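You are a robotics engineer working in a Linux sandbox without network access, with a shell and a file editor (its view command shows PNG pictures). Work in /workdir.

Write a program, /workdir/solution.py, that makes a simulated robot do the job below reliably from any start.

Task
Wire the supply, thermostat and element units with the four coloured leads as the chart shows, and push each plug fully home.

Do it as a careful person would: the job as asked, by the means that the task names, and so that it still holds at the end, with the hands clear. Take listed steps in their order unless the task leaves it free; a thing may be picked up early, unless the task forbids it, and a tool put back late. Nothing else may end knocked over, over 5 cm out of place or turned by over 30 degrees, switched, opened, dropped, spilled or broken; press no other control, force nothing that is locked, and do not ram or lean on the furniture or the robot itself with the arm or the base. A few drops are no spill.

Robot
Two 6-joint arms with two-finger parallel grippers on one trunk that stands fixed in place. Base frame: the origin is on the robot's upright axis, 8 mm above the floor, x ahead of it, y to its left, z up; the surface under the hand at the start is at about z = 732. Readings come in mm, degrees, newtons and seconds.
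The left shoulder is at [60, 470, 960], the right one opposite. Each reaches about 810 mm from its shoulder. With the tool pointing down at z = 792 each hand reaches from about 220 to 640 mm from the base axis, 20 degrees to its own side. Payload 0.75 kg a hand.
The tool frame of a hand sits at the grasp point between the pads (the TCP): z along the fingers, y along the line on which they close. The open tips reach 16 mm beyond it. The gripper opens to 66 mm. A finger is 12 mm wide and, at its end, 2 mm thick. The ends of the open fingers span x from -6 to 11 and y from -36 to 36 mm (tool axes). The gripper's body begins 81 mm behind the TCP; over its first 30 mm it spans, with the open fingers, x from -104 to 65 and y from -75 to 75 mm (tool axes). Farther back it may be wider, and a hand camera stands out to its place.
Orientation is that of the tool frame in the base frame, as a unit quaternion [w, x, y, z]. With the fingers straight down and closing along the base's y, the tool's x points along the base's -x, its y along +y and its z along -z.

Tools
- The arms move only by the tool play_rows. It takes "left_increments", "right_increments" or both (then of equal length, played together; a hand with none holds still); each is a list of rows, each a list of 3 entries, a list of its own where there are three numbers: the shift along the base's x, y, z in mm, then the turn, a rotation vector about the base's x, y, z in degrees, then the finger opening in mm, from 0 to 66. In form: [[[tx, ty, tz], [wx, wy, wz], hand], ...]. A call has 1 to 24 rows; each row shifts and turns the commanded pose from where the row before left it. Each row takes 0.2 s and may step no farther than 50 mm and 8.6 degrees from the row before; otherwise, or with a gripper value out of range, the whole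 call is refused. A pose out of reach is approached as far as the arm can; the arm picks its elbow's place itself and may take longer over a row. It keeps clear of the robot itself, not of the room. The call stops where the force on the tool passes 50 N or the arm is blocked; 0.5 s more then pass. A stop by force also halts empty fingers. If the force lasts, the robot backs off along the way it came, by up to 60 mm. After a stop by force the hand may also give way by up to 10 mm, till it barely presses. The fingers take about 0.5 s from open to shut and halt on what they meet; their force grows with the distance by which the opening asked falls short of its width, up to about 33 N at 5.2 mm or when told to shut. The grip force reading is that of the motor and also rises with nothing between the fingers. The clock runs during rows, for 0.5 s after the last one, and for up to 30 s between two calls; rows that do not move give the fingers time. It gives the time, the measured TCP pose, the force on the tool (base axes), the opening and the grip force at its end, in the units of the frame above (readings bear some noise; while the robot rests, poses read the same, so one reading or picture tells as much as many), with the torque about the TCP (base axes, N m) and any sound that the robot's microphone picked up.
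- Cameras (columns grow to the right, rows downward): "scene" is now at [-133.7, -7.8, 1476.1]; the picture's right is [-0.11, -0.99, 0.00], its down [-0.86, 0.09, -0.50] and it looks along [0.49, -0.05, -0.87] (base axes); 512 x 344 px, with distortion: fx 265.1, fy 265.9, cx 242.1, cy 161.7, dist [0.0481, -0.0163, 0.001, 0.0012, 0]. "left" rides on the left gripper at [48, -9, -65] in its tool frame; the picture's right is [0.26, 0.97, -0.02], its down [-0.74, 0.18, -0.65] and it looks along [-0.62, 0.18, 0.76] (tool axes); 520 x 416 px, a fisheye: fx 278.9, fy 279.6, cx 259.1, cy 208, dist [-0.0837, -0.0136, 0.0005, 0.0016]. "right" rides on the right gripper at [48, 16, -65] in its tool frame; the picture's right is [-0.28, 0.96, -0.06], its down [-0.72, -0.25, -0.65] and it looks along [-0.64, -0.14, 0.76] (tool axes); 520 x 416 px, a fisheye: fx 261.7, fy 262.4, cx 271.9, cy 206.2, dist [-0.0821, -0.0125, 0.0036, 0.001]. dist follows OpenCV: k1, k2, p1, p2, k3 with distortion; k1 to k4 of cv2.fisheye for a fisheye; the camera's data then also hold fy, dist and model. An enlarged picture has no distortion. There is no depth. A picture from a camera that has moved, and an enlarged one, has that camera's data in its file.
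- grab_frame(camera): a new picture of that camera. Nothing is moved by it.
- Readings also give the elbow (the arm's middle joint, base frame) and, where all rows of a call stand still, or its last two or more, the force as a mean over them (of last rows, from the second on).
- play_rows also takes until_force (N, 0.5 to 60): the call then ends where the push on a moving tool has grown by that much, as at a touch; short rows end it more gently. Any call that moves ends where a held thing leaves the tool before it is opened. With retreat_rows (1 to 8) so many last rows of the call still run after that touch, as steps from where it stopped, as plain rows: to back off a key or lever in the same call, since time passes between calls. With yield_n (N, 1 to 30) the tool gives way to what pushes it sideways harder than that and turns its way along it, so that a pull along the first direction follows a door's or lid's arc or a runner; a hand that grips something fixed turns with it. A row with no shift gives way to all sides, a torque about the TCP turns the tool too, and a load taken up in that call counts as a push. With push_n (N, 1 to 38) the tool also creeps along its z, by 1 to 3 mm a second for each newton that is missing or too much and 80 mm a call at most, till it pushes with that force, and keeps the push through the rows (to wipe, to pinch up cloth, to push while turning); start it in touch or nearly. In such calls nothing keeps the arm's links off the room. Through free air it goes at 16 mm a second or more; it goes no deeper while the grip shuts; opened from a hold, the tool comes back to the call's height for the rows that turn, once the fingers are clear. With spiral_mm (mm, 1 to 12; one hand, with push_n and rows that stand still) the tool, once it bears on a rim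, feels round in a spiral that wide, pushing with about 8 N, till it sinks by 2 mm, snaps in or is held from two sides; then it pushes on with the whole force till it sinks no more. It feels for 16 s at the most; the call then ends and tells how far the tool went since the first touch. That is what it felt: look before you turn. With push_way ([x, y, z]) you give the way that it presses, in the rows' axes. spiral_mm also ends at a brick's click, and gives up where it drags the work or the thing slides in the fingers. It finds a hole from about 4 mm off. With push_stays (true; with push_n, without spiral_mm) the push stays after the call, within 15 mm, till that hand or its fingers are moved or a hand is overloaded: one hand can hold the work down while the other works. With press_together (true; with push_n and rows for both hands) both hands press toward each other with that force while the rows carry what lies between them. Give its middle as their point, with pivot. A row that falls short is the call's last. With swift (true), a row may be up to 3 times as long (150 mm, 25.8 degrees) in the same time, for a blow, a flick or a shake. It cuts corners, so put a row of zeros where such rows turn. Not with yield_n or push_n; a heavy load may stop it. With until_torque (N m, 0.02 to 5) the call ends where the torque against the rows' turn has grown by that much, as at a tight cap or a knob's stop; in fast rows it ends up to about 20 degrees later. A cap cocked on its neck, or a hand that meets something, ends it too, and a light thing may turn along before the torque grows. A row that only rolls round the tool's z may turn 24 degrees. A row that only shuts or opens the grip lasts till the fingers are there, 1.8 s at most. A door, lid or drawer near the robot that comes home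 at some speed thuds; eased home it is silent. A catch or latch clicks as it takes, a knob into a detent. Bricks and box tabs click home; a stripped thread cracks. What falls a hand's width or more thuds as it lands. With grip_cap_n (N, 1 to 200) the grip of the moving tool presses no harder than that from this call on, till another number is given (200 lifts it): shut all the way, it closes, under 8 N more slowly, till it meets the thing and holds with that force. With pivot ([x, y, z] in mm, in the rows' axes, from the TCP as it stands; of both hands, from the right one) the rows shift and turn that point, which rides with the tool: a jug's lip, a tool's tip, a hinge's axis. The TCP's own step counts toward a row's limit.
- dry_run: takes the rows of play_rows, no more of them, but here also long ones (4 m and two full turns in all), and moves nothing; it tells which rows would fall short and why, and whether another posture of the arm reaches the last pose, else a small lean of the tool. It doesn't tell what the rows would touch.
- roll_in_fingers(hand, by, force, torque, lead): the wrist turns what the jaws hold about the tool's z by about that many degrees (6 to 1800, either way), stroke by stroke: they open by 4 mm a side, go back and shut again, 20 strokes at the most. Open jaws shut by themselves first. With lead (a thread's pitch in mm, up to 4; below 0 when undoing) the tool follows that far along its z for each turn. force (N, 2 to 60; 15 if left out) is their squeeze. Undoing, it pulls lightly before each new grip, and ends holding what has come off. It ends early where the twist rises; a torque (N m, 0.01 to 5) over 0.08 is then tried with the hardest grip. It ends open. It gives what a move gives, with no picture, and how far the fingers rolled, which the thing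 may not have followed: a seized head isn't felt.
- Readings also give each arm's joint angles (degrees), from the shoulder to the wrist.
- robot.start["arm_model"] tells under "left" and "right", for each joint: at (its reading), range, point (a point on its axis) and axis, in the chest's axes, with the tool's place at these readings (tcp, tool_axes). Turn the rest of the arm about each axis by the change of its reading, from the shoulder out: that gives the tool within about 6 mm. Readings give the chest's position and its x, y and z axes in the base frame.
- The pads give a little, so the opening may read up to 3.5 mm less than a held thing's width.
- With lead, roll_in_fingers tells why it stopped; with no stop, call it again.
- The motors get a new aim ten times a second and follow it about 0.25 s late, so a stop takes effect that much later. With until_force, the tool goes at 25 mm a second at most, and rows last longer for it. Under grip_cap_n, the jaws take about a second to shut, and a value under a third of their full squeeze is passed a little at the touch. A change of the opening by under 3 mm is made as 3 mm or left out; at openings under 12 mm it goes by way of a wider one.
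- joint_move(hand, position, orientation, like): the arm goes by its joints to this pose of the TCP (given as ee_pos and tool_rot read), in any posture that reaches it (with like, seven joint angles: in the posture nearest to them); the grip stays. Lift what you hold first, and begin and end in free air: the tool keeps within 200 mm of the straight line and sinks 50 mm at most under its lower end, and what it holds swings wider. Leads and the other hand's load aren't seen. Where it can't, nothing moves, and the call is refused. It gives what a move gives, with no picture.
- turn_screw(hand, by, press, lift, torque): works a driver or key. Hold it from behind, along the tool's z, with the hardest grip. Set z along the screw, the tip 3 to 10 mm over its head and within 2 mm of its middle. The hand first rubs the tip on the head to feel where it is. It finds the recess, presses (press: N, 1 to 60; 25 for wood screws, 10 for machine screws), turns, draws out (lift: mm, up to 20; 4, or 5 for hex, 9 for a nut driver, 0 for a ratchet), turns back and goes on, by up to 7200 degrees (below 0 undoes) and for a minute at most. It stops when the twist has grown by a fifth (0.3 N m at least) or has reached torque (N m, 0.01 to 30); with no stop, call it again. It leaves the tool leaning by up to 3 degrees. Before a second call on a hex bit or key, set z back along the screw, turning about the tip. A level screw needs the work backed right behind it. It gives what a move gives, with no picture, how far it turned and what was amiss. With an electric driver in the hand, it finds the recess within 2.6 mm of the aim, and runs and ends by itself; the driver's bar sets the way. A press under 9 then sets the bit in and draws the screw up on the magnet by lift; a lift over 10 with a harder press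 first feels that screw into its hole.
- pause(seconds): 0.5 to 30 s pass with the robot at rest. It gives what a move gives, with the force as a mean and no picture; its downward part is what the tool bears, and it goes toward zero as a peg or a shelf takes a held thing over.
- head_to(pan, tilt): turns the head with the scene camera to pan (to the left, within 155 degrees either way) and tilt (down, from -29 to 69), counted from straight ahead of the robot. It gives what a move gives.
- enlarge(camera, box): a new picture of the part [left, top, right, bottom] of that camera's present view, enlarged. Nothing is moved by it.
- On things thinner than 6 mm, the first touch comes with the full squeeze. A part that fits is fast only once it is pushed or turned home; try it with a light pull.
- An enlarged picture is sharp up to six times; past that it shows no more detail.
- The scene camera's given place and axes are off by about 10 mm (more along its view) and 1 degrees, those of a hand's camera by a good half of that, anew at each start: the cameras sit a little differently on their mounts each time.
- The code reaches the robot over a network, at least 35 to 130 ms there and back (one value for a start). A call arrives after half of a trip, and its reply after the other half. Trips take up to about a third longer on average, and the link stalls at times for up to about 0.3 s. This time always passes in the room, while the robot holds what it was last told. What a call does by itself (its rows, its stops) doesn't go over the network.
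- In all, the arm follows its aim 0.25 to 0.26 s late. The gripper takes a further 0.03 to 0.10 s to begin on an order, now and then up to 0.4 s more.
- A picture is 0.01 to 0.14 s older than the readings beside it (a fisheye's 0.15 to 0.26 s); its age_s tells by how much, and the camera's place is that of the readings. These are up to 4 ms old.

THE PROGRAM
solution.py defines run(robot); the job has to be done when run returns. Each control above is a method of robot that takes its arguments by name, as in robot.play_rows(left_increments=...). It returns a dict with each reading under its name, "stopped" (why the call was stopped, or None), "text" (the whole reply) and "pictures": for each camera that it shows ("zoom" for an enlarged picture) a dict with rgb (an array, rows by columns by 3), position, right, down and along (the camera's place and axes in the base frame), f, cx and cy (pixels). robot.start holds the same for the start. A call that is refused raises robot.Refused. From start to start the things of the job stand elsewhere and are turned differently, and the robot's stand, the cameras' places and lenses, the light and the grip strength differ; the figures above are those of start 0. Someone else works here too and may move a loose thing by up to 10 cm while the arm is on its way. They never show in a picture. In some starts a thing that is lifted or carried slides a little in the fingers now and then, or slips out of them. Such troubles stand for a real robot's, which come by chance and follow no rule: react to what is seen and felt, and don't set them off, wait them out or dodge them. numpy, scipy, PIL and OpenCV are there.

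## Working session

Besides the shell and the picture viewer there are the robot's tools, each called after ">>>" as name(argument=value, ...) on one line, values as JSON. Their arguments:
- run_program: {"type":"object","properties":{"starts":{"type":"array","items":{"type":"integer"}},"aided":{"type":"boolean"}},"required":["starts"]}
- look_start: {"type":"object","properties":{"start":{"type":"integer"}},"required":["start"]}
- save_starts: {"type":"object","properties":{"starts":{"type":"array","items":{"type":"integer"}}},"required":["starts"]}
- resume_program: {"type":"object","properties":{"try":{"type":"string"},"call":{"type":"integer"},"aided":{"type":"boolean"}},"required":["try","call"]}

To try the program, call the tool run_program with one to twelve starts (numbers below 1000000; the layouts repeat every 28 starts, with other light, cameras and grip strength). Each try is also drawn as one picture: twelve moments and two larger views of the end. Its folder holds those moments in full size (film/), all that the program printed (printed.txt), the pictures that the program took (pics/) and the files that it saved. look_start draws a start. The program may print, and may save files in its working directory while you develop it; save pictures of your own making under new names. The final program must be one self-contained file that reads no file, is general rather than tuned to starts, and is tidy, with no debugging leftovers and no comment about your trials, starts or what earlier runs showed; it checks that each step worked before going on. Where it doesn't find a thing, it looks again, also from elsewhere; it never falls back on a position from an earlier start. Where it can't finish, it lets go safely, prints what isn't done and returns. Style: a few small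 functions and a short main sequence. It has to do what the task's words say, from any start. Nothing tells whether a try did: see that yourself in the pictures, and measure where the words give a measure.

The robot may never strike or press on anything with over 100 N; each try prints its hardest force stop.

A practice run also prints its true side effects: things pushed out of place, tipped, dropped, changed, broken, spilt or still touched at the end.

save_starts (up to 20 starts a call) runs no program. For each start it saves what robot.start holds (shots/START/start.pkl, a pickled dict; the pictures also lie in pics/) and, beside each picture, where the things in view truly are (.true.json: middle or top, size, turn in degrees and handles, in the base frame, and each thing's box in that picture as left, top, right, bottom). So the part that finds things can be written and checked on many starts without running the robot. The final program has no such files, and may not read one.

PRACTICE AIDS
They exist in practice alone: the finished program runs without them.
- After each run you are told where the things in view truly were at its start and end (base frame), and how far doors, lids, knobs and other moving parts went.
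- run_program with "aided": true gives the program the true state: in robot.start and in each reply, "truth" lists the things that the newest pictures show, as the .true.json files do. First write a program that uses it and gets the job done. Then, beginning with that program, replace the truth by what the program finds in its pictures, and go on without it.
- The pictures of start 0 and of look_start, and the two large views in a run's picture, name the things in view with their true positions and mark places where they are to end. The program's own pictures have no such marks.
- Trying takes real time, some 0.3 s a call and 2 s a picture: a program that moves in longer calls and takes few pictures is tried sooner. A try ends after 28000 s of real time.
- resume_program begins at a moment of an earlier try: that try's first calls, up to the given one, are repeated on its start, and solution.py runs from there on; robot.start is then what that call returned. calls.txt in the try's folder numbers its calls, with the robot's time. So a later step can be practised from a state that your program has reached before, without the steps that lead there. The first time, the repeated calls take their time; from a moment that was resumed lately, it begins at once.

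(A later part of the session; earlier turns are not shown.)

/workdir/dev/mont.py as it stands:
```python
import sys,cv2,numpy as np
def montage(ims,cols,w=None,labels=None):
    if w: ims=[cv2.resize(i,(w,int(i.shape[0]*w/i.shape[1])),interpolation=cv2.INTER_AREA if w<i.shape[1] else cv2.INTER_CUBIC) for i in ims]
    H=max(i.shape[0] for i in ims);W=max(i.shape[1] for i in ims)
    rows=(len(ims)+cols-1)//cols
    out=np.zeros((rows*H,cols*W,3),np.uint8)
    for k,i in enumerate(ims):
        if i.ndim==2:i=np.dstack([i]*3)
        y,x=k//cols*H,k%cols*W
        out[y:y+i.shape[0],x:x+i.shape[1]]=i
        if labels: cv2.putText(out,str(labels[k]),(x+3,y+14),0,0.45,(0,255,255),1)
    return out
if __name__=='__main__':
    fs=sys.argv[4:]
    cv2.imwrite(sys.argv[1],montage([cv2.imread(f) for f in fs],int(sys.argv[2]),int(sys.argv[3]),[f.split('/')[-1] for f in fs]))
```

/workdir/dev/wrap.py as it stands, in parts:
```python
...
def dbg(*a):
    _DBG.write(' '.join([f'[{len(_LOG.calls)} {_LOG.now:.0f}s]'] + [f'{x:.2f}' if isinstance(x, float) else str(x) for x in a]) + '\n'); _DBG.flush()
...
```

```bash
cd /workdir && cat src/30_plug.py src/40_table.py src/50_plan.py
```

```text
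# ---------------------------------------------------------------- colours

USUAL_COLOURS = {"red": 1.1 + 0.05j, "brown": 0.6 + 0.3j, "green": -0.25 + 0.7j, "blue": -0.8 - 0.6j}


def chroma(rgb):
    """Colours as complex numbers, the angle being the hue; the picture's usual grey is zero."""
    light = np.log(cv2.GaussianBlur(rgb.astype(np.float32), (0, 0), 0.7) + 8)
    colours = light @ np.exp(2j * np.pi * np.arange(3) / 3).astype(np.complex64)
    greys = np.append(colours[(light.mean(2) > 3.7) & (abs(colours) < 0.3)], 0)
    return colours - np.median(greys.real) - 1j * np.median(greys.imag)


def hue_gap(colours, other):
    return abs(np.angle(colours * np.conj(other), deg=True))


def colour_masks(colours, palette):
    """For each lead's colour, the pixels that show it."""
    soft = gaussian_filter(colours * abs(colours), 1.0)
    gaps = {name: hue_gap(soft, colour) for name, colour in palette.items()}
    least = np.minimum(np.min(list(gaps.values()), axis=0), 32)
    return {name: np.uint8((gap <= least) & (abs(colours) > 0.1 + 0.27 * abs(palette[name])))
            for name, gap in gaps.items()}


def learn_palette(colours):
    """The colours that the four leads have in this light."""
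    colours, palette = colours[abs(colours) > 0.36], dict(USUAL_COLOURS)
    warm = np.angle(colours[hue_gap(colours, palette["brown"]) < 50])
    if len(warm) < 300:
        raise Setback("the leads are not in view")
    palette["red"], palette["brown"] = np.exp(1j * np.percentile(warm, (15, 90)))
    for _ in range(4):
        nearest = np.argmin([hue_gap(colours, colour) for colour in palette.values()], axis=0)
        for index, name in enumerate(palette):
            own = np.append(colours[nearest == index], USUAL_COLOURS[name])
            palette[name] = own[abs(own) >= np.median(abs(own))].mean()
    return palette


def tuned(palette, name, picture, spot):
    """The palette with one colour as a picture shows it around a spot."""
    near = flatten(picture, apply(spot, lattice(np.arange(-10, 11), np.arange(-10, 11), 0)))
    own = near[abs(near / palette[name] - 1.1) < 0.5]
    return {**palette, name: own.mean()} if len(own) > 60 else palette


def tint(picture, colour):
    """How strongly each pixel of a picture shows a colour."""
    colours = chroma(picture.rgb)
    likeness = np.clip((38 - hue_gap(colours, colour)) / 18, 0, 1)
    return np.float32(np.minimum(abs(colours / colour), 1.2) * likeness)


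def flatten(picture, points):
    """A picture's colours at a two-dimensional array of points."""
    colours = chroma(picture.rgb)
    return picture.sample(np.float32(np.dstack([colours.real, colours.imag])), points) @ (1, 1j)


def read_chart(head, rig):
    """The colour of each socket's lead, from the row of eight dots on the chart."""
    names = list(USUAL_COLOURS) * 2
    for half_width, vivid in itertools.product((290, 400), (0.3, 0.2, 0.4)):
        sheet = apply(rig.frame, lattice(240, (-half_width, half_width), (60, 220)))
        picture = look(head, sheet)
        colours = chroma(picture.rgb)
        pixel = apply(inv(picture.pose), sheet)[..., 2].mean() / picture.focus
        inside = cv2.distanceTransform(np.uint8(abs(colours) > vivid), cv2.DIST_L2, 5) * pixel
        stats, centres = cv2.connectedComponentsWithStats(np.uint8(inside > 5.3))[2:]
        dots = centres[stats[:, 2:4].max(1) * pixel < 14]
        dots = dots[np.argsort(dots[:, 0])]
        for first, last in itertools.combinations(dots, 2):
            across = (last - first)[::-1] * (-1, 1) / norm(last - first)
            row = dots[abs((dots - first) @ across) * pixel < 4].round().astype(int)
            if len(row) == 8 and 280 < np.ptp(row[:, 0]) * pixel < 480:
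                gaps = np.array([hue_gap(colours[row[:, 1], row[:, 0]], USUAL_COLOURS[name])
                                 for name in names]).T
                chosen = linear_sum_assignment(gaps ** 2)
                if gaps[chosen].max() < 35:
                    return [names[index] for index in chosen[1]]
    raise Setback("the chart could not be read")


# ---------------------------------------------------------------- a plug's exact pose

# A plug's frame lies in the middle of its body, x along the pin. These are its usual sizes, and
# points on its two parts: the rounded body and the tapering sleeve behind it.
BODY, BEVEL, PIN = np.array([14.7, 6.86, 6.86]), 2.75, 16.0
BALL = np.array([p / norm(p) for p in itertools.product(range(-2, 3), repeat=3) if any(p)])
RING = np.array([turn(0, angle)[:3, 1] for angle in range(0, 360, 15)])
PARTS = ((lattice(*np.outer(BODY - BEVEL, (-1, 1)))[..., None, :] + BEVEL * BALL).reshape(-1, 3),
         np.vstack([4.45 * RING - (14.7, 0, 0), 2.8 * RING - (23.5, 0, 0)]))


def outline(picture, plug, scale):
    """Evenly spaced points, in a plug's frame, of its outline, and the picture's ways outward."""
    pixels = [np.float32(picture.project(apply(plug, part * scale))) for part in PARTS]
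    hulls, result = [cv2.convexHull(part, returnPoints=False)[:, 0] for part in pixels], []
    for own, other in ((0, 1), (1, 0)):
        loop = np.c_[PARTS[own] * scale, pixels[own]][np.append(hulls[own], hulls[own][0])]
        length = np.r_[0, norm(np.diff(loop[:, 3:], axis=0), axis=1).cumsum()]
        stops = np.arange(0, length[-1], 0.7 * picture.zoom(plug))
        loop = np.transpose([np.interp(stops, length, column) for column in loop.T])
        out = (np.roll(loop, -1, 0) - np.roll(loop, 1, 0))[:, :2:-1] * (1, -1)
        shown = [cv2.pointPolygonTest(pixels[other][hulls[other]], pixel, False) < 0
                 for pixel in loop[:, 3:]]
        result.append(np.c_[loop[:, :3], out / norm(out, axis=1, keepdims=True)][shown])
    return np.hsplit(np.vstack(result), [3])


def fit_plug(picture, shade, guess, spread, scale):
    """The plug's pose near a guess whose outline suits the edges of a tint, and how well it does.

    Poses are drawn again and again from around the best ones, on ever sharper edges.
    """
    random, mean, scatter = np.random.default_rng(0), np.zeros(6), 2 * np.eye(6)
    for reach in np.geomspace(2 + spread[1] / 4, 0.3, 12) * picture.zoom(guess):
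        points, out = outline(picture, guess @ nudge(mean * spread), scale)
        draws = random.multivariate_normal(mean, scatter, 400)
        pixels = picture.project([apply(guess @ nudge(draw * spread), points) for draw in draws])
        soft = cv2.GaussianBlur(shade, (0, 0), reach / 2)
        inner, outer = (cv2.remap(soft, np.float32(pixels + side * out), None, cv2.INTER_LINEAR,
                                  borderMode=cv2.BORDER_REPLICATE) for side in (-reach, reach))
        match = ((inner - outer) / (0.4 + abs(inner - outer))).mean(1)
        best = np.argsort(0.006 * (draws ** 2).sum(1) - match)[:40]
        mean, scatter = draws[best].mean(0), 0.8 * np.cov(draws[best].T) + 0.25 * scatter
    return guess @ nudge(mean * spread), match[best].mean()


# ---------------------------------------------------------------- the leads on the table

def table_colours(picture, rig, grid):
    """A picture's colours at points above the table; grey off it and where the units hide it."""
    points, eye = apply(inv(rig.frame), grid), apply(inv(rig.frame), picture.pose[:3, 3])
    shown = (abs(points[..., 1]) < 335) & (points[..., 0] > -292)
    for height in (-7, 20, 50, 90):
        sight_line = points + (eye - points) * height / (eye[2] - points[..., 2:])
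        shown &= (sight_line[..., 0] < -2) | (abs(sight_line[..., 1]) > 242)
    return flatten(picture, grid) * shown


class Plan:
    """The leads as seen from above, on a millimetre grid at the height of a lying plug's axis."""

    def __init__(self, grid, colours, palette):
        self.grid, self.palette, self.masks = grid, palette, colour_masks(colours, palette)
        self.yaw = heading(grid[1, 0] - grid[0, 0])
        self.frame = shift(*grid[0, 0]) @ turn(2, self.yaw)

    def at(self, image, points):
        cells = apply(inv(self.frame), points)[..., :2].round().astype(int)
        return image[tuple(np.moveaxis(np.clip(cells, 0, np.array(image.shape[:2]) - 1), -1, 0))]

    def others(self, colour):
        return np.uint8(sum(mask for name, mask in self.masks.items() if name != colour) > 0)

    def room(self, colour, thickness=1):
        """For each cell, the distance to the nearest part of another lead that is thicker."""
        free = cv2.medianBlur(1 - self.others(colour), 2 * thickness + 1)
        return cv2.distanceTransform(free, cv2.DIST_L2, 5)

    def plugs(self, colour):
        """Rough poses of the plugs of a colour, the plainest first."""
        dense, result = cv2.GaussianBlur(np.float32(self.masks[colour]), (0, 0), 5), []
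        peaks = (dense == cv2.dilate(dense, np.ones((25, 25)))) & (dense > 0.52)
        found = [self.plug_near(colour, point) for point in self.grid[peaks]]
        for match, plug in sorted(found, key=lambda pair: -pair[0]):
            if match > 0.93 and all(norm((plug - other)[:3, 3]) > 12 for other in result):
                result.append(plug)
        return result

    def plug_near(self, colour, point):
        """How well a plug fits near a point, and its pose; other cords may lie over it."""
        own = self.masks[colour]
        maybe = own + 0.5 * self.others(colour)
        zones = ((maybe, 1.0, lattice(np.arange(-15, 16, 2), np.arange(-9, 10, 2), 0)),
                 (maybe, 0.4, lattice(np.arange(-33, -16, 2), (-1.5, 0, 1.5), 0)),
                 (own, -0.3, lattice(np.arange(19, 28, 2), np.arange(-6, 7, 2), 0)),
                 (own, -0.3, lattice(np.arange(-30, -18, 2), (-8, -6, 6, 8), 0)),
                 (own, -0.5, lattice(np.arange(-14, 15, 4), (-14, -12, 12, 14), 0)))
        offsets, found = lattice(range(-8, 9, 2), range(-4, 5), 0).reshape(-1, 1, 1, 3), []
        for yaw in range(0, 360, 5):
            frame = shift(*point) @ turn(2, yaw)
            match = sum(weight * self.at(image, apply(frame, offsets + zone)).mean((1, 2))
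                        for image, weight, zone in zones)
            found.append((match.max(), frame @ pose(offsets[match.argmax()].ravel())))
        return max(found, key=lambda pair: pair[0])

    def trace(self, colour, start):
        """Points all over a lead, and how far each lies from a start by way of the lead."""
        shown = cv2.medianBlur(self.masks[colour], 5)[::3, ::3] > 0
        points = np.vstack([start, self.grid[::3, ::3][shown][:2500]])
        gaps = norm(points - points[:, None], axis=2) + 0.01
        links = np.where(gaps < 10, gaps, minimum_spanning_tree(gaps).toarray())
        return points, dijkstra(links, directed=False, indices=0)

    def cord(self, colour, near):
        """The pose of the bare, straight piece of cord next to a point, x along it, or None."""
        points = self.grid[self.masks[colour] > 0]
        gaps = norm(points - near, axis=1)
        if not np.any(gaps < 12):
            return None
        points, middle = points[gaps < 30], points[gaps.argmin()]
        middle = points[norm(points - middle, axis=1) < 7].mean(0)
        piece = points[norm(points - middle, axis=1) < 13]
        if len(piece) < 60:
            return None
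        spreads, axes = np.linalg.eigh(np.cov(piece[:, :2].T))
        return shift(*middle) @ turn(2, heading(axes[:, 1])) if spreads[0] < 5.5 else None


def survey(cameras, rig, palette=None):
    """A plan of the table, its right half seen by one camera and its left half by the other."""
    grid = apply(rig.frame, lattice(np.arange(-300, 110), np.arange(-336, 336), 7 - SOCKET_HEIGHT))
    colours = np.hstack([table_colours(look(camera, half[half[..., 0] > 205]), rig, half)
                         for camera, half in zip(cameras, np.hsplit(grid, 2))])
    return Plan(grid, colours, palette or learn_palette(colours))


# ---------------------------------------------------------------- choosing the next move

PAD = (3.0, 0.0, 12.5)       # the point between the fingertips that comes onto a plug's axis
WIDE, NARROW = 40.0, 23.0    # finger openings for looking and for passing over a plug

# A loose end of a lead: the socket it is meant for, where it is, and its plug's pose if that shows.
End = namedtuple("End", "colour socket place plug")

# A hand takes a lead at spot, gap mm from an end, standing at stance in that spot's frame; direct
# tells whether the plug goes straight to its socket.
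Move = namedtuple("Move", "cost arm spot stance gap end direct")


class Job:
    """What is known about the work and how far it has got."""

    def __init__(self, head, arms):
        self.head, self.arms, self.rig = head, arms, calibrate(head, arms)
        self.wiring = read_chart(head, self.rig)
        self.palette = survey([head, head], self.rig).palette
        self.filled, self.home, self.tried = set(), set(), []


def hand_points(opening):
    """Points on the outside of the gripper, in its tool frame."""
    fingers = [(x, side * (opening / 2 + min(2 + 0.4 * back, 25)), 17 - back)
               for back in (0, 10, 22, 36, 50, 66, 85) for side in (-1, 1)
               for x in (max(-2 - 0.42 * back, -31), min(8 + 0.25 * back, 25))]
    parts = (lattice((-36, 15), np.linspace(-75, 75, 7), -72), lattice(66, (-30, 30), -70),
             lattice((-122, -80), (-35, 0, 35), (-98, -140)))
    return np.vstack([fingers] + [part.reshape(-1, 3) for part in parts])


def fits(job, arm, tool, opening, own=None, margin=2.5):
    """Whether an arm reaches a pose with its hand clear of everything but its own socket's plug."""
    def clear(points, low, high):
        return norm(points - np.clip(points, low, high), axis=1).min() > margin

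    units, knob = ((0, -238, -50), (110, 238, 54)), ((20, -30, 0), (110, 30, 92))
    chart, shelf = ((100, -300, 0), (400, 300, 400)), ((-90, 350, -50), (400, 900, 400))
    plugs = [((-42, job.rig.places[i] - 8, -8), (0, job.rig.places[i] + 8, 8))
             for i in job.filled - {own}]
    points = apply(tool, hand_points(opening))
    return (arm.reaches(tool) and clear(points, (-300, -700, 778), (198, 700, 842))
            and all(clear(apply(inv(job.rig.frame), points), *box)
                    for box in [units, knob, chart, shelf] + plugs))


def stances():
    """The ways for a hand to stand on a plug, with their costs, the best first."""
    for lean in (0, -8, 8, -15, 15):
        for tilt in (27, 21, 34, 18):
            stance = shift(z=0.5 + abs(lean) / 6) @ hand_pose(0, tilt, lean) @ inv(shift(*PAD))
            yield 2 * abs(lean) + abs(tilt - 27), stance


def squared(stance):
    """A stance after the plug has turned flat against the shut fingers."""
    plug = inv(stance)
    return inv(shift(plug[0, 3], 0, plug[2, 3]) @ turn(1, heading((plug[0, 0], -plug[2, 0]))))


def hover(spot, stance):
    return spot @ shift(-15, 0, 48) @ stance


def can_take(job, arm, spot, stance):
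    return fits(job, arm, spot @ stance, NARROW) and fits(job, arm, hover(spot, stance), WIDE)


def seated(job, socket):
    return job.rig.socket(socket) @ shift(-BODY[0] * job.rig.scale)


def seat(job, arm, socket, stance, margin=2.5):
    """The pose of a plug in its socket, rolled as little as lets the arm reach it, or None."""
    for lean, spare in ((0, 60), (8, 50), (15, 20), (21, 12), (27, 4), (0, 10)):
        plug = seated(job, socket) @ turn(0, -lean * arm.side)
        if (fits(job, arm, plug @ stance, 20, socket, margin)
                and arm.reaches(plug @ shift(spare) @ stance)):
            return plug
    return None


def direct_moves(job, plug, end):
    """For each arm that can do it, the best way to take a plug straight to its socket."""
    for arm in job.arms:
        for cost, stance in stances():
            held = squared(stance)
            goal = seat(job, arm, end.socket, held) if can_take(job, arm, plug, stance) else None
            swing = np.inf if goal is None else abs(arm.swing(plug @ stance, goal @ held))
            if swing < 220:
                cost += 60 * abs(goal[2, 1]) + 2 * max(swing - 180, 0)
                yield Move(cost, arm, plug, stance, 0, end, True)
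                break


def shifting_moves(job, spot, gap, end):
    """For each arm that can do it, the best way to take hold of a lead to lay it elsewhere."""
    skews = (0, -30, 30) if gap else (0,)
    for arm in job.arms:
        for skew, (cost, stance), yaw in itertools.product(skews, stances(), (0, 180)):
            if can_take(job, arm, spot, turn(2, yaw + skew) @ stance):
                cost += yaw / 6 + abs(skew) - 0.05 * arm.side * job.rig.places[end.socket]
                yield Move(cost + 160 + gap / 2, arm, spot, turn(2, yaw + skew) @ stance, gap, end, False)
                break


def anchors(job, colour):
    """The sockets in which a lead already sits."""
    return [job.rig.points[i] for i in job.filled if job.wiring[i] == colour]


def loose_ends(job, plan, colour):
    """The ends of a lead that are in no socket yet."""
    empty = [i for i, name in enumerate(job.wiring) if name == colour and i not in job.filled]
    ends = [(plug[:3, 3], plug) for plug in plan.plugs(colour)[:len(empty)]] if empty else []
    shown = plan.grid[cv2.medianBlur(plan.masks[colour], 5) > 0]
    while len(shown) and len(ends) < len(empty):
        known = anchors(job, colour) + [place for place, _ in ends] + [shown[len(shown) // 2]]
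        points, along = plan.trace(colour, known[0])
        ends.append((points[along.argmax()], None))
    ends.sort(key=lambda end: -end[0][1])
    return [End(colour, socket, *end) for socket, end in zip(empty, ends)]


def cord_spots(job, plan, end):
    """Free pieces of cord that lie on the table, each with the length of lead from an end."""
    points, along = plan.trace(end.colour, end.place)
    free = plan.at(plan.room(end.colour), points) > 11
    for anchor in anchors(job, end.colour):
        free &= along < along[norm(points - anchor, axis=1).argmin()] - 100
    for gap in range(38, 330, 12):
        for point in points[free & (abs(along - gap) < 3)][:1]:
            spot, toward = plan.cord(end.colour, point), points[abs(along - gap + 20).argmin()]
            if spot is not None:
                yield spot @ turn(2, 0 if spot[:3, 0] @ (toward - point) > 0 else 180), gap


def clearance(plan, end, xs, ys, thickness=1):
    """How near other leads come to these points of a plug."""
    return plan.at(plan.room(end.colour, thickness), apply(end.plug, lattice(xs, ys, 0))).min()


def end_moves(job, plan, end):
    """The moves that bring an end of a lead into its socket, or nearer to that."""
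    tugs = (move for spot, gap in cord_spots(job, plan, end)
            for move in shifting_moves(job, spot, gap, end))
    yield from itertools.islice(tugs, 8)
    if end.plug is not None and clearance(plan, end, (-5, 0, 5), (-11, 11), 7) > 2:
        crowding = (8 * max(6 - clearance(plan, end, (-5, 0, 5), (-11, 11)), 0)
                    + 10 * max(4 - clearance(plan, end, range(-20, 32, 2), 0), 0)
                    + 260 * (clearance(plan, end, range(-11, 12, 2), (-4, 0, 4), 2) < 1.5))
        for move in (*direct_moves(job, end.plug, end), *shifting_moves(job, end.plug, 0, end)):
            yield move._replace(cost=move.cost + crowding)


def staleness(job, move):
    """The cost of doing again what has not brought an end home so far."""
    return sum(110 * (norm((move.spot - earlier.spot)[:, 3]) < 15)
               + 25 * (not move.direct and not earlier.direct)
               for earlier in job.tried if earlier.end.socket == move.end.socket)


def lead_moves(job, plan, colour):
    """The moves for a lead. A lead that is begun is finished first. Leads near the units go before
    others come to hang over them, and of two ends that one which leaves less slack behind it."""
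    ends = loose_ends(job, plan, colour)
    depths = [(job.rig.points[0] - end.place) @ job.rig.way for end in ends]
    for end, other in zip(ends, ends[::-1]):
        waiting = 300 + np.interp(min(depths), (0, 190, 320), (0, 300, 330))
        slack = norm(end.place - other.place) - norm(job.rig.points[end.socket] - other.place)
        for move in end_moves(job, plan, end):
            extra = 0 if end is other else waiting + 0.7 * max(slack + 30, 0)
            yield move._replace(cost=move.cost + extra + staleness(job, move))


def next_move(job, plan):
    moves = [move for colour in job.palette for move in lead_moves(job, plan, colour)]
    return min(moves, key=lambda move: move.cost, default=None)


def layings(job, move):
    """Places at which to lay what a move holds, each with a cost and the plug's pose after it."""
    for x, y in itertools.product(range(-220, -70, 20), range(-260, 261, 20)):
        place = job.rig.frame @ shift(x, y, 7 - SOCKET_HEIGHT)
        if move.gap < 70 and move.end.plug is not None:
            for yaw in range(-150, 181, 30):
                plug = place @ turn(2, yaw)
                way = norm(plug[:3, 3] - move.end.place)
                yield abs(way - 70) / 12 + abs(yaw) / 20, plug @ shift(-move.gap), plug
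        else:
            back = move.end.place - place[:3, 3]
            spot = shift(*place[:3, 3]) @ turn(2, heading(back))
            plug = spot @ shift(min(move.gap, norm(back)))
            x, y, _ = apply(inv(job.rig.socket(move.end.socket)), plug[:3, 3])
            yield abs(norm(back) - move.gap - 110) / 5 + abs(x + 150) / 3 + abs(y) / 12, spot, plug


def resting_place(job, plan, move):
    """Where to lay down what a move has taken, so that its plug comes to lie free and in reach."""
    room, places, second_best = plan.room(move.end.colour), [], []
    for cost, spot, plug in layings(job, move):
        cost += norm(difference(spot, move.spot)[3:]) / 15
        cost -= min(plan.at(room, apply(plug, lattice((-30, -15, 0, 15, 30), 0, 0))).min(), 30)
        for anchor in anchors(job, move.end.colour):
            span = max(norm(job.rig.points[move.end.socket] - anchor) + 30, 240) - move.gap
            cost += 3 * max(norm(spot[:3, 3] - anchor) - max(norm(move.spot[:3, 3] - anchor), span), 0)
        places.append((cost, spot, plug))
    for _, spot, plug in sorted(places, key=lambda place: place[0]):
        if (can_take(job, move.arm, spot, move.stance)
                and abs(move.arm.swing(move.spot @ move.stance, spot @ move.stance)) < 185):
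            second_best.append(spot)
            if move.gap >= 70 or move.end.plug is None or all(
                    any(direct_moves(job, shift(y=y) @ plug @ turn(2, yaw), move.end))
                    for y, yaw in itertools.product((-15, 15), (-25, 25))):
                return spot
    return (second_best + [move.spot])[0]
```

```bash
cd /workdir && cat dev/hooks.py; head -c 6000 runs/037_start35/dbg.txt
```

```text
def _hook(name, show, before=None):
    f = globals()[name]
    def g(*a, **k):
        if before: before(*a, **k)
        t = _tm.process_time()
        try: r = f(*a, **k)
        except Setback as e: dbg(name, 'SETBACK', e); raise
        m = show(r, *a, **k)
        if m: dbg(name, *m)
        return r
    globals()[name] = g
_sp = lambda F: np.r_[F[:3, 3], heading(F[:, 0])].round()
_hook('calibrate', lambda r, head, arms: (r.values, *[c.errors for c in [head] + arms], *[a.mount[:3, 3] for a in arms]))
_hook('learn_palette', lambda r, c: [(k, round(float(abs(v)), 2), round(float(np.angle(v, True)))) for k, v in r.items()])
_hook('next_move', lambda m, job, plan: ('===== NONE',) if m is None else ('=====', m.end.colour, m.end.socket, m.arm.name, 'DIRECT' if m.direct else f'SHIFT end={m.gap}' + '?' * (m.end.plug is None), _sp(m.spot), 'z', m.stance[:3, 2], 'cost %.0f' % m.cost))
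_hook('resting_place', lambda r, *a: (_sp(r),))
_hook('locate', lambda r, job, m: (difference(inv(m.spot) @ r, pose()),))
_hook('fit_plug', lambda r, p, shade, guess, *a: (p.camera.name, difference(inv(guess) @ r[0], pose()), float(r[1])))
_hook('close_on', lambda r, job, arm, tool, o: (difference(arm.tool(), tool), r))
_hook('push_home', lambda r, job, arm, s, goal: (r[0], (arm.tool() - goal)[:3] @ np.r_[np.add(PAD, 30 * job.rig.way @ goal[:3, :3]), 1] @ job.rig.frame[:3, :3]))
_hook('press_again', lambda r, job, s, p: (s,))
_hook('carry', lambda r, job, arm, goal: (arm.value('width'), arm.value('mean force')))
_adv = Arm.advance
def _advance(self, goal, way, push=0.0):
    _adv(self, goal, way, push)
    dbg('   adv', push, difference(self.tool(), goal), self.value('ft_force'), self.reply.get('heard', ''))
Arm.advance = _advance
_grip = Arm.grip
def _g(self, o):
    w = _grip(self, o); dbg('   grip', o, w); return w
Arm.grip = _g
_play = Arm.play
def _p(self, poses):
    try: _play(self, poses)
    finally:
        if self.reply.get('heard') or self.reply['stopped']: dbg('  HEARD', self.reply.get('heard'), self.reply['stopped'])
Arm.play = _p
# ---- dataset of pictures with their inputs
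_REC = []; _CTX = {}
_look = look
def look(camera, points):
    p = _look(camera, points)
    _REC.append(dict(call=len(_LOG.calls), cam=camera.name, pose=p.pose, focus=p.focus, centre=p.centre, tool=camera.tool() if camera.name != 'scene' else None, **_CTX))
    return p
def _ctx(name, info):
    f = globals()[name]
    def g(*a, **k):
        old = dict(_CTX); _CTX.update(info(*a, **k), kind=name)
        try: return f(*a, **k)
        finally: _CTX.clear(); _CTX.update(old)
    globals()[name] = g
_J = {}
def _job(job):
    _J['job'] = job
    return dict(rig=job.rig.values, palette=job.palette, filled=set(job.filled))
_ctx('locate', lambda job, m, *a: dict(_job(job), spot=m.spot, end=m.gap, socket=m.end.socket, stance=m.stance))
_ctx('held_stance', lambda job, arm, colour, stance, *a: dict(_job(job), colour=colour, stance=stance, width=arm.value('width')))
_ctx('check_sockets', _job)
_ctx('survey', lambda head, rig, *a: _job(_J['job']) if _J else dict(rig=rig.values, palette=None, filled=set()))
_STATES = {}
def _state(job):
    _STATES[len(_LOG.calls)] = dict(rig=job.rig.values.tolist(), head=job.head.errors.tolist(), wiring=job.wiring, palette={k: complex(v) for k, v in job.palette.items()}, filled=sorted(map(int, job.filled)), home=sorted(map(int, job.home)), arms=[(a.errors.tolist(), a.aim.tolist(), float(a.opening), a.shoulder.tolist()) for a in job.arms])
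_hook('check_sockets', lambda r, job: None, _state)
_run2 = run
def run(robot):
    try: _run2(robot)
    finally:
        if 'recfile' not in getattr(robot, '__dict__', {}): _pk.dump(_STATES, open('states.pkl', 'wb'))
        _pk.dump(_REC, open(getattr(robot, '__dict__', {}).get('recfile') or 'rec.pkl', 'wb'))
[74 72s] calibrate [494.55  -0.37 788.43  -0.51 165.21   0.95] [-1.45 -0.84 26.48  0.17 -0.46  0.87] [ 0.12 -0.22  0.59  0.33 -1.96 -1.47 -4.99  5.78  0.89  0.39  0.14  0.23] [-0.41 -0.55 -0.02  2.77 -2.16  2.42 -2.75 -2.19 -2.37 -0.72  0.18  0.2 ] [ 46.85 -15.31 -68.09] [ 53.23  13.71 -64.48]
[77 72s] learn_palette ('red', 1.03, 3) ('brown', 0.58, 26) ('green', 0.61, 112) ('blue', 0.92, -143)
[79 72s] next_move ===== brown 0 left DIRECT [455. 165. 751. 100.] z [ 0.36 -0.24 -0.9 ] cost 400
[82 80s] fit_plug left [-0.21  3.76 -0.04 -0.02 -0.57  0.5 ] 0.50
[82 80s] locate [-0.21  3.76  0.    0.    0.    0.5 ]
[84 82s]    adv 0.00 [ 1.01 -0.51  1.36 -0.27 -0.54  0.16] [ 0.4 -0.6  5.6] 
[85 83s]    adv 0.00 [ 0.48 -0.12  0.24 -0.09 -0.51  0.11] [-1.1  0.7  4. ] 
[86 84s]    adv 0.00 [-0.32  0.79 -0.68  0.12 -0.25  0.18] [-3.1  2.9  4.9] 
[87 84s]    adv 0.00 [-0.73  1.39 -0.49  0.28 -0.04  0.07] [-8.1  7.9  4.1] 
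[88 85s]    adv 0.00 [-1.44  0.98 -0.71  0.41 -0.05  0.25] [-7.8  9.3  3.8] 
[89 86s]    adv 0.00 [-0.54  0.18 -0.8   0.41 -0.05  0.25] [-8.3  8.8  3.8] 
[90 87s]    grip 0 12.30
[90 87s] close_on [-0.04 -0.23 -0.98  0.18 -0.15  0.21] 12.96
[94 96s] carry 12.0 [ 1.06 -0.54  4.48]
[95 96s] fit_plug left [-2.24  2.23  6.08  0.05  1.79 -0.02] 0.39
[97 98s]    adv 0.00 [1.   0.41 0.66 0.04 0.21 0.4 ] [-7.5  6.3  2.9] 
[98 99s]    adv 0.00 [-0.32  0.01 -0.35  0.15  0.1   0.41] [-7.6  6.2  3.2] 
[99 100s]    adv 0.00 [-0.26 -0.14  0.27  0.18  0.08  0.31] [-7.6  5.5  2. ] 
[100 100s]    adv 0.00 [-0.93 -0.3   0.28  0.18  0.07  0.31] [-8.4  5.9  2.8] 
[101 101s]    adv 0.00 [-0.11  0.23 -0.21  0.16 -0.07  0.42] [-8.   6.3  2.4] 
[102 102s]    adv 0.00 [0.47 0.19 0.   0.29 0.04 0.45] [-8.   6.1  2.8] 
[103 103s]    adv 0.00 [ 0.32 -0.77  0.12  0.3   0.03  0.45] [-9.4  7.   3.4] 
[104 104s]    adv 0.00 [-0.91 -2.54 -0.04  0.18  0.23 -0.02] [-9.1  5.8  4. ] 
[105 104s]    adv 0.00 [-2.27 -2.63 -0.04  0.18  0.23 -0.02] [-11.7   7.1   5.7] 
[106 105s]    adv 2.50 [-2.29 -2.67 -0.12  0.09  0.57 -0.03] [-11.4   3.6   5.6] 
[107 106s]    adv 5.00 [-0.25 -2.71  0.2  -0.04  0.11 -0.07] [-10.3   4.6   2.6] 
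[108 107s]    adv 5.00 [0.07 0.08 0.26 0.03 0.1  0.18] [-14.1   6.7   0.8] 
[109 107s]    adv 5.00 [-0.42 -0.36 -0.24 -0.03  0.21  0.52] [-16.    7.8   1.5] 
[110 108s]    adv 5.00 [-1.62 -0.42 -0.04  0.07  0.31  0.66] [-18.9   9.7   3.8] 
[111 109s]    adv 7.50 [ 0.38 -1.14 -0.61  0.22  0.83  1.42] [-10.8  -0.4   7.8] 
[112 110s]    adv 10.00 [-0.59 -0.86 -0.29  0.05  0.67  0.65] [-19.2   5.5   4.3] 
[113 111s]    adv 12.50 [ 0.38 -0.78  0.07 -0.32  0.27  0.63] [-24.3  10.5   0.9] 
[114 111s]   HEARD snap None
[114 111s]    adv 15.00 [ 2.19 -0.93  0.25 -0.37  0.28  1.33] [-21.3   6.8   1.1] snap
[115 112s]    adv 10 [-2.06 -0.74  0.19  0.13  0.73  0.58] [-28.   11.4   5.5] 
[115 112s] push_home True [ 0.95 -3.42  0.22]
[117 115s]    grip 30.00 30.00
[121 121s] fit_plug scene [ 0.89 -0.12 -0.    1.63 -0.43 -0.68] 0.45
[123 121s] next_move ===== brown 3 left DIRECT [439. -70. 751. -55.] z [ 0.56  0.   -0.83] cost 7
[126 128s] fit_plug left [ 3.62 -1.47  0.35  0.19 -2.63 -1.92] 0.50
[126 128s] locate [ 3.62 -1.47  0.    0.    0.   -1.93]
[128 130s]    adv 0.00 [-1.35 -0.38  0.59  0.01  0.17 -0.18] [-8.7 13.   5.2] 
[129 131s]    adv 0.00 [-1.25 -0.47 -0.51  0.01  0.17 -0.18] [-8.2 12.2  4.7] 
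[130 132s]    adv 0.00 [-0.8  -1.26 -0.21  0.01  0.3  -0.31] [-10.   11.9   5.7] 
[131 132s]    adv 0.00 [-0.   -1.13  1.21 -0.21  0.13 -0.36] [-5.8  7.4  4.8] 
[132 133s]    adv 0.00 [ 0.68 -1.91  2.94 -0.48 -0.14 -0.39] [-3.   2.9  4.1] 
[133 134s]    adv 0.00 [ 0.75 -2.03  2.26 -0.44 -0.28 -0.36] [-1.4  0.9  4.9] 
[134 135s]    grip 0 12.00
[134 135s] close_on [ 1.1  -2.37  2.37 -0.75 -0.28 -0.56] 12.64
[138 142s] carry 12.0 [ 0.28 -1.17  3.74]
[139 142s] fit_plug left [-6.4   2.01  1.61  0.78  2.54 -0.32] 0.45
[141 145s]    adv 0.00 [ 0.45  1.35  1.3   0.01 -0.15  0.29] [-7.6 11.3  4. ] 
[142 145s]    adv 0.00 [-1.   -1.63  0.76 -0.17 -0.05  0.12] [-8.1 12.1  3.3] 
[143 146s]    adv 0.00 [ 0.12 -0.   -0.83 -0.06 -0.06  0.15] [-8.  11.9  2.7] 
[144 147s]    adv 0.00 [ 0.16  0.72  0.39 -0.05 -0.08  0.15] [-7.7 12.7  3. ] 
[145 148s]    adv 0.00 [ 0.43 -1.66 -0.26 -0.16 -0.1   0.12] [-7.8 12.9  2.6] 
[146 148s]    adv 0.00 [-0.57 -0.33 -0.15 -0.16 -0.1   0.12] [-6.9 10.6  2. ] 
[147 149s]    adv 0.00 [-2.45 -1.61 -0.72 -0.19  0.   -0.13] [-9.6 13.5  3.7] 
[148 150s]    adv 0.00 [-2.35 -1.46 -0.88 -0.19  0.13 -0.12] [-12.1  15.4   4.6] 
[149 151s]    adv 2.50 [-2.48 -1.86 -0.88  0.21  0.32  0.14] [-14.8  16.3   3.8] 
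[150 152s]    adv 5.00 [-2.36 -1.96 -0.98  0.1   0.33  0.1 ] [-13.5  10.9   3.4] 
[150 152s] push_home False [-17.43  -3.64  -1.89]
[153 154s] fit_plug left [-0.93  1.69  0.87  0.89  0.84  0.15] 0.43
[153 154s] resting_place [374. -39. 751. -61.]
[157 162s] carry 12.0 [-5.78  9.11  4.92]
[158 165s]    grip 30.00 30.00
[162 172s] fit_plug scene [ 0.82 -0.13 -0.    1.78 -0.47 -0.66] 0.46
[164 172s] next_move ===== brown 3 left DIRECT [372. -29. 751. -55.] z [ 0.45  0.   -0.89] cost 8
[167 178s] fit_plug left [ 5.87 -1.45  0.48 -0.86 -2.   -4.16] 0.51
[167 178s] locate [ 5.87 -1.45  0.    0.    0.   -4.15]
[169 180s]    adv 0.00 [-2.14  1.21 -2.24  0.52  0.41 -0.25] [-6.   9.4  4.2] 
[170 181s]    adv 0.00 [-1.55  0.33 -0.8   0.12  0.22 -0.22] [-6.8  9.4  5. ] 
[171 182s]    adv 0.00 [-0.36 -1.88  1.32  0.02 -0.01 -0.35] [-7.8  9.8  4. ] 
[172 183s]    adv 0.00 [ 0.64 -2.26  2.55 -0.2  -0.17 -0.4 ] [-1.8  3.2  5. ] 
[173 184s]    adv 0.00 [ 0.73 -1.84  2.78 -0.41 -0.31 -0.4 ] [-0.7 -0.1  4.1] 
[174 184s]    adv 0.00 [ 0.42 -1.44  1.89 -0.41 -0.31 -0.4 ] [ 0.7 -1.   4.9] 
[175 186s]    grip 0 12.00
[175 186s] close_on [ 0.85 -1.69  1.13 -0.83 -0.33 -0.34] 12.64
[179 193s] carry 12.0 [ 0.21 -1.38  4.13]
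[180 193s] fit_plug left [-4.33  2.01  2.78  0.5   3.15 -0.14] 0.42
[182 195s]    adv 0.00 [-0.58 -0.19  0.87  0.33 -0.2  -0.03] [-8.5 12.9  3.1] 
[183 196s]    adv 0.00 [ 0.28 -0.65  0.31  0.09 -0.1   0.
```

```bash
cd /workdir && cat dev/geo.py | head -80; cat dev/replay.py; cat dev/t26.py; for d in runs/037_start* runs/023_start* runs/022_start*; do echo -n "$d "; python3 - "$d" <<'E'
import sys,re,numpy as np
L=open(sys.argv[1]+'/dbg.txt').read().split('\n')
out={}
for a,b in zip(L,L[1:]):
    if 'carry' in a and 'fit_plug' in b:
        m=re.search(r'fit_plug (\w+) \[(.*?)\]',b)
        out.setdefault(m[1],[]).append(round(float(m[2].split()[1]),1))
print(out)
E
done
```

```text
import pickle,numpy as np,cv2,sys,glob
sys.path.insert(0,'/workdir/dev')
from mont import montage
np.set_printoptions(precision=2,suppress=True,linewidth=200)
for f in sorted(glob.glob('/workdir/src/*.py')): exec(compile(open(f).read(),f,'exec'))
def pic(d):
    p=Picture.__new__(Picture);p.rgb,p.focus,p.centre,p.pose=d['rgb'],d['focus'],d['centre'],d['pose'];p.d=d;return p
def geo(s,run='010'):
    r,P=pickle.load(open(f'/workdir/runs/{run}_start{s}/geo.pkl','rb'));return Rig(r),[pic(d) for d in P]
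WIRING='brown blue green brown red red blue green'.split()
def recs(d,kind=None):
    """records of a run dir (rec.pkl) with their picture files"""
    R=pickle.load(open(d+'/rec.pkl','rb'));fs=sorted(glob.glob(d+'/pics/*_zoom.png'),key=lambda f:int(f.split('/')[-1].split('_')[0]))
    assert len(fs)==len(R),(d,len(fs),len(R))
    for r,f in zip(R,fs): r['file']=f;r['id']=d.split('/')[-1].replace('_start','/')+':'+str(r['call'])
    return [r for r in R if kind is None or r.get('kind')==kind]
def rpic(r): return pic(dict(r,rgb=cv2.imread(r['file'])[:,:,::-1].copy()))
def rec(i):
    a,b=i.split(':');return [r for r in recs('/workdir/runs/'+a.replace('/','_start')) if r['call']==int(b)][0]
def overlay(p,plug,scale,k=1.0):
    im=np.clip(p.rgb[:,:,::-1]*(220/np.percentile(p.rgb,99)),0,255).astype(np.uint8);im=cv2.resize(im,None,fx=k,fy=k,interpolation=cv2.INTER_CUBIC)
    I=lambda q:tuple(int(v) for v in (q+.5)*k)
    for q in p.project(apply(plug,outline(p,plug,scale)[0])): cv2.circle(im,I(q),1,(255,255,255),-1)
    cv2.polylines(im,[np.int32([I(q) for q in p.project(apply(plug,(2*RING+(31,0,0))*scale))])],True,(255,255,0),1)
    c=p.project(apply(plug,lattice((-28,34),(-10,10),(-9,9)).reshape(-1,3)))*k;h=np.ptp(c,axis=0).max()
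    return cv2.getRectSubPix(im,(int(h),int(h)),tuple(map(float,(c.max(0)+c.min(0))/2)))
def run_info(d):
    import re
    st,c=pickle.load(open(d+'/calls.pkl','rb'));t=open(d+'/dbg.txt').read()
    v=[np.array(x.split(),float) for x in re.findall(r'\[([^\]]*)\]',re.search(r'calibrate (.*)',t).group(1))]
    err=dict(left=v[2],right=v[3]);sh={n:np.add(st['arm_model'][n]['point'][1],st['chest position']) for n in err}
    def tool(call,n):
        r=c[call-1][2];T=pose(r[n+'_ee_pos'],Rotation.from_quat(np.roll(r[n+'_tool_rot'],-1)).as_matrix())
        return forward(sh[n],inverse(sh[n],T)+err[n][:6])[0]
    return c,t,tool
def held_set(pattern):
    """held records with the tool track of the following approach, in the socket's frame"""
    import re
    out=[]
    for d in sorted(glob.glob(pattern)):
        c,t,tool=run_info(d);P=[(int(a),b=='True',np.array(x.split(),float)) for a,b,x in re.findall(r'\[(\d+) \d+s\] push_home (True|False) \[([^\]]*)',t)]
        for r in recs(d,'held_stance'):
            nx=[p for p in P if p[0]>r['call']][:1];r['track']=None
            if nx and all(x[0]=='play_rows' for x in c[r['call']:nx[0][0]]):
                rig=Rig(r['rig']);T=[tool(k,r['cam']) for k in range(r['call']+1,nx[0][0]+1)]
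                s=norm(rig.points-T[-1][:3,3],axis=1).argmin();r['track']=[inv(rig.socket(s))@x for x in T];r['ok']=nx[0][2][0]>-9;r['snap']=nx[0][1]
            out.append(r)
    return out
"""Offline replay of a logged run: ns=load(path); ns['run'](Fake(dir))"""
import sys,glob,pickle,cv2,numpy as np
class End(BaseException): pass
class Fake:
    class Refused(Exception): pass
    def __init__(s,d,stop=10**9,out=None,rec="/dev/null"):
        s.start,s.log=pickle.load(open(d+'/calls.pkl','rb'));s.i=0;s.stop=stop;s.dbgfile=out or sys.stdout;s.recfile=rec
        fs=sorted([f for f in glob.glob(d+'/pics/*.png') if not f.split('/')[-1].startswith('000_')],key=lambda f:int(f.split('/')[-1].split('_')[0]))
        idx=[i for i,c in enumerate(s.log) if c[2].get('pictures')]
        s.files=dict(zip(idx,fs[len(fs)-len(idx):] if len(fs)>=len(idx) else fs))
    def reply(s,i):
        r=s.log[i][2]
        return {**r,'pictures':{k:{**v,'rgb':cv2.imread(s.files[i])[:,:,::-1].copy()} for k,v in r['pictures'].items()}}
    def __getattr__(s,name):
        def call(**kw):
            if s.i>=min(s.stop,len(s.log)): raise End('end')
            n,k,r=s.log[s.i]
            if n!=name or set(k)!=set(kw): raise End(f'diverged at {s.i}: {name} vs {n}')
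            s.i+=1
            if 'refused' in r: raise s.Refused(r['refused'])
            return s.reply(s.i-1)
        return call
def load(path='/workdir/solution.py'):
    ns={'__name__':'sol'};exec(compile(open(path).read(),path,'exec'),ns);return ns
def play(ns,d,**kw):
    try: ns['run'](Fake(d,**kw))
    except End as e: print(e)
if __name__=='__main__': play(load(sys.argv[2] if len(sys.argv)>2 else sys.argv[1]+'/solution.py'),sys.argv[1])
from geo import *
import types
ims=[];labs=[]
for i in sys.argv[1:]:
    a,b=i.split(':');r=[r for r in recs('/workdir/runs/'+a.replace('/','_start'),'held_stance') if r['call']>=int(b)][0]
    p=rpic(r);rig=Rig(r['rig']);c=r['colour'];guess=r['tool']@inv(r['stance'])
    mask=colour_masks(chroma(p.rgb),tuned(r['palette'],c,p,guess))[c]
    plug,share=fit_plug(p,mask,guess,np.array((2,0.6,1.5,1,5,1.)),rig.scale)
    ims.append(overlay(p,mask,plug,rig.scale));labs.append(f"{r['id']} {share:.2f} w{r['width']}");print(r['id'],difference(inv(guess)@plug,pose()))
cv2.imwrite('view/m.png',montage(ims,4,370,labels=labs))
runs/037_start28 {'left': [-0.1, 0.3, -0.1, -0.5, 0.1, -0.8], 'right': [-0.0, -0.8]}
runs/037_start29 {'right': [-1.0, -1.1, -1.1, -0.9], 'left': [1.2, 1.2, 1.2, 1.0]}
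runs/037_start30 {'right': [0.1, -0.7, 0.7, 0.3, 0.2], 'left': [0.4, 1.1, 1.1, 1.2, 0.7, -1.0]}
runs/037_start31 {'left': [-0.2, -0.2, -0.8, -0.8, -0.2, -0.4], 'right': [-1.6, -1.6, -1.6]}
runs/037_start32 {'right': [0.0, 0.2, -0.2, -0.1, -0.2, -0.0], 'left': [0.0, 0.5, 0.7]}
runs/037_start33 {'left': [0.2, 0.5, -0.1, 0.4, 0.5], 'right': [-1.9, -0.6, -0.5]}
runs/037_start34 {'left': [-0.1, 0.0, 0.7, 0.2, 0.3], 'right': [0.5, -0.3, -0.0]}
runs/037_start35 {'left': [2.2, 2.0, 2.0, 2.0, 1.7, 1.9, 2.3, 2.2, 2.0, 1.9], 'right': [-0.4, -0.3, -0.3, -0.8]}
runs/037_start40 {'left': [-0.1, -0.1, -0.3], 'right': [-0.2, 0.3, 0.0, -0.1, -0.0]}
runs/037_start46 {'left': [0.2, -0.1, -0.1, 0.3, 0.0], 'right': [-0.3, -0.5, -0.7]}
runs/023_start17 {'right': [-1.3, -1.1, -1.2, -1.1, -1.3], 'left': [0.4, 0.2, 0.5]}
runs/023_start18 {'left': [1.0, 0.3], 'right': [0.7, 0.4]}
runs/023_start19 {'right': [0.3, -0.2, -0.6, -0.1, 0.2, 0.1], 'left': [-0.0, -0.1, -0.0]}
runs/023_start20 {'left': [-0.1, 0.7, -0.3, -0.2], 'right': [0.2, 0.1, 0.1, 0.2]}
runs/023_start21 {'right': [-0.4, -0.2, -0.1, -0.8], 'left': [1.3, 1.4, 1.6, 1.3]}
runs/023_start22 {'left': [0.5, 0.3, 0.4, 0.4, 0.5, 0.3], 'right': [-0.1, -0.0]}
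runs/023_start23 {'left': [0.7, 0.7, 0.7, 0.7, 1.4], 'right': [0.0, 0.1, -0.0]}
runs/023_start24 {'left': [0.4, 0.4, 0.3, 0.2, 0.2, 0.2], 'right': [-0.1, -0.1, 0.0]}
runs/023_start25 {'left': [-0.7, -0.7, -0.4], 'right': [-1.1, -1.1, -0.9, -0.9, -1.0]}
runs/023_start26 {'left': [0.6, 0.7, 0.5, 0.3], 'right': [-0.2, -0.3, -0.3, -0.2]}
runs/023_start27 {'left': [1.4, 0.8, 0.9, 0.8, 0.7, 0.7], 'right': [-0.5, -0.4, -0.2, -0.8]}
runs/022_start10 {'left': [-0.3, 0.3, 0.1, 0.1, 0.2], 'right': [-0.2, -0.6, -0.6]}
runs/022_start11 {'left': [-0.3, -0.0, -0.1, -0.1], 'right': [-0.1, -0.2, -0.2, -0.6]}
runs/022_start13 {'right': [-0.6, 0.5, -0.4, -0.6], 'left': [-0.2, 0.4, 0.1, -0.8]}
runs/022_start14 {'left': [0.3, -0.0, -0.1], 'right': [-0.3, -0.3, -0.2, 0.2, -0.2]}
runs/022_start15 {'right': [0.5, 0.5], 'left': [-0.2, 0.3, 0.1, -0.2, -0.2, -2.1]}
runs/022_start16 {'left': [-0.5, -0.1, -0.3], 'right': [-0.4, -0.2, -0.1, -0.6, -0.4]}
runs/022_start8 {'right': [0.5, 0.2, 0.2, 0.1], 'left': [0.1, 0.1, -0.0, 0.2]}
runs/022_start9 {'right': [-0.5, -0.5, -0.4, -0.6], 'left': [0.3, -0.1, -1.9, 0.4]}
```

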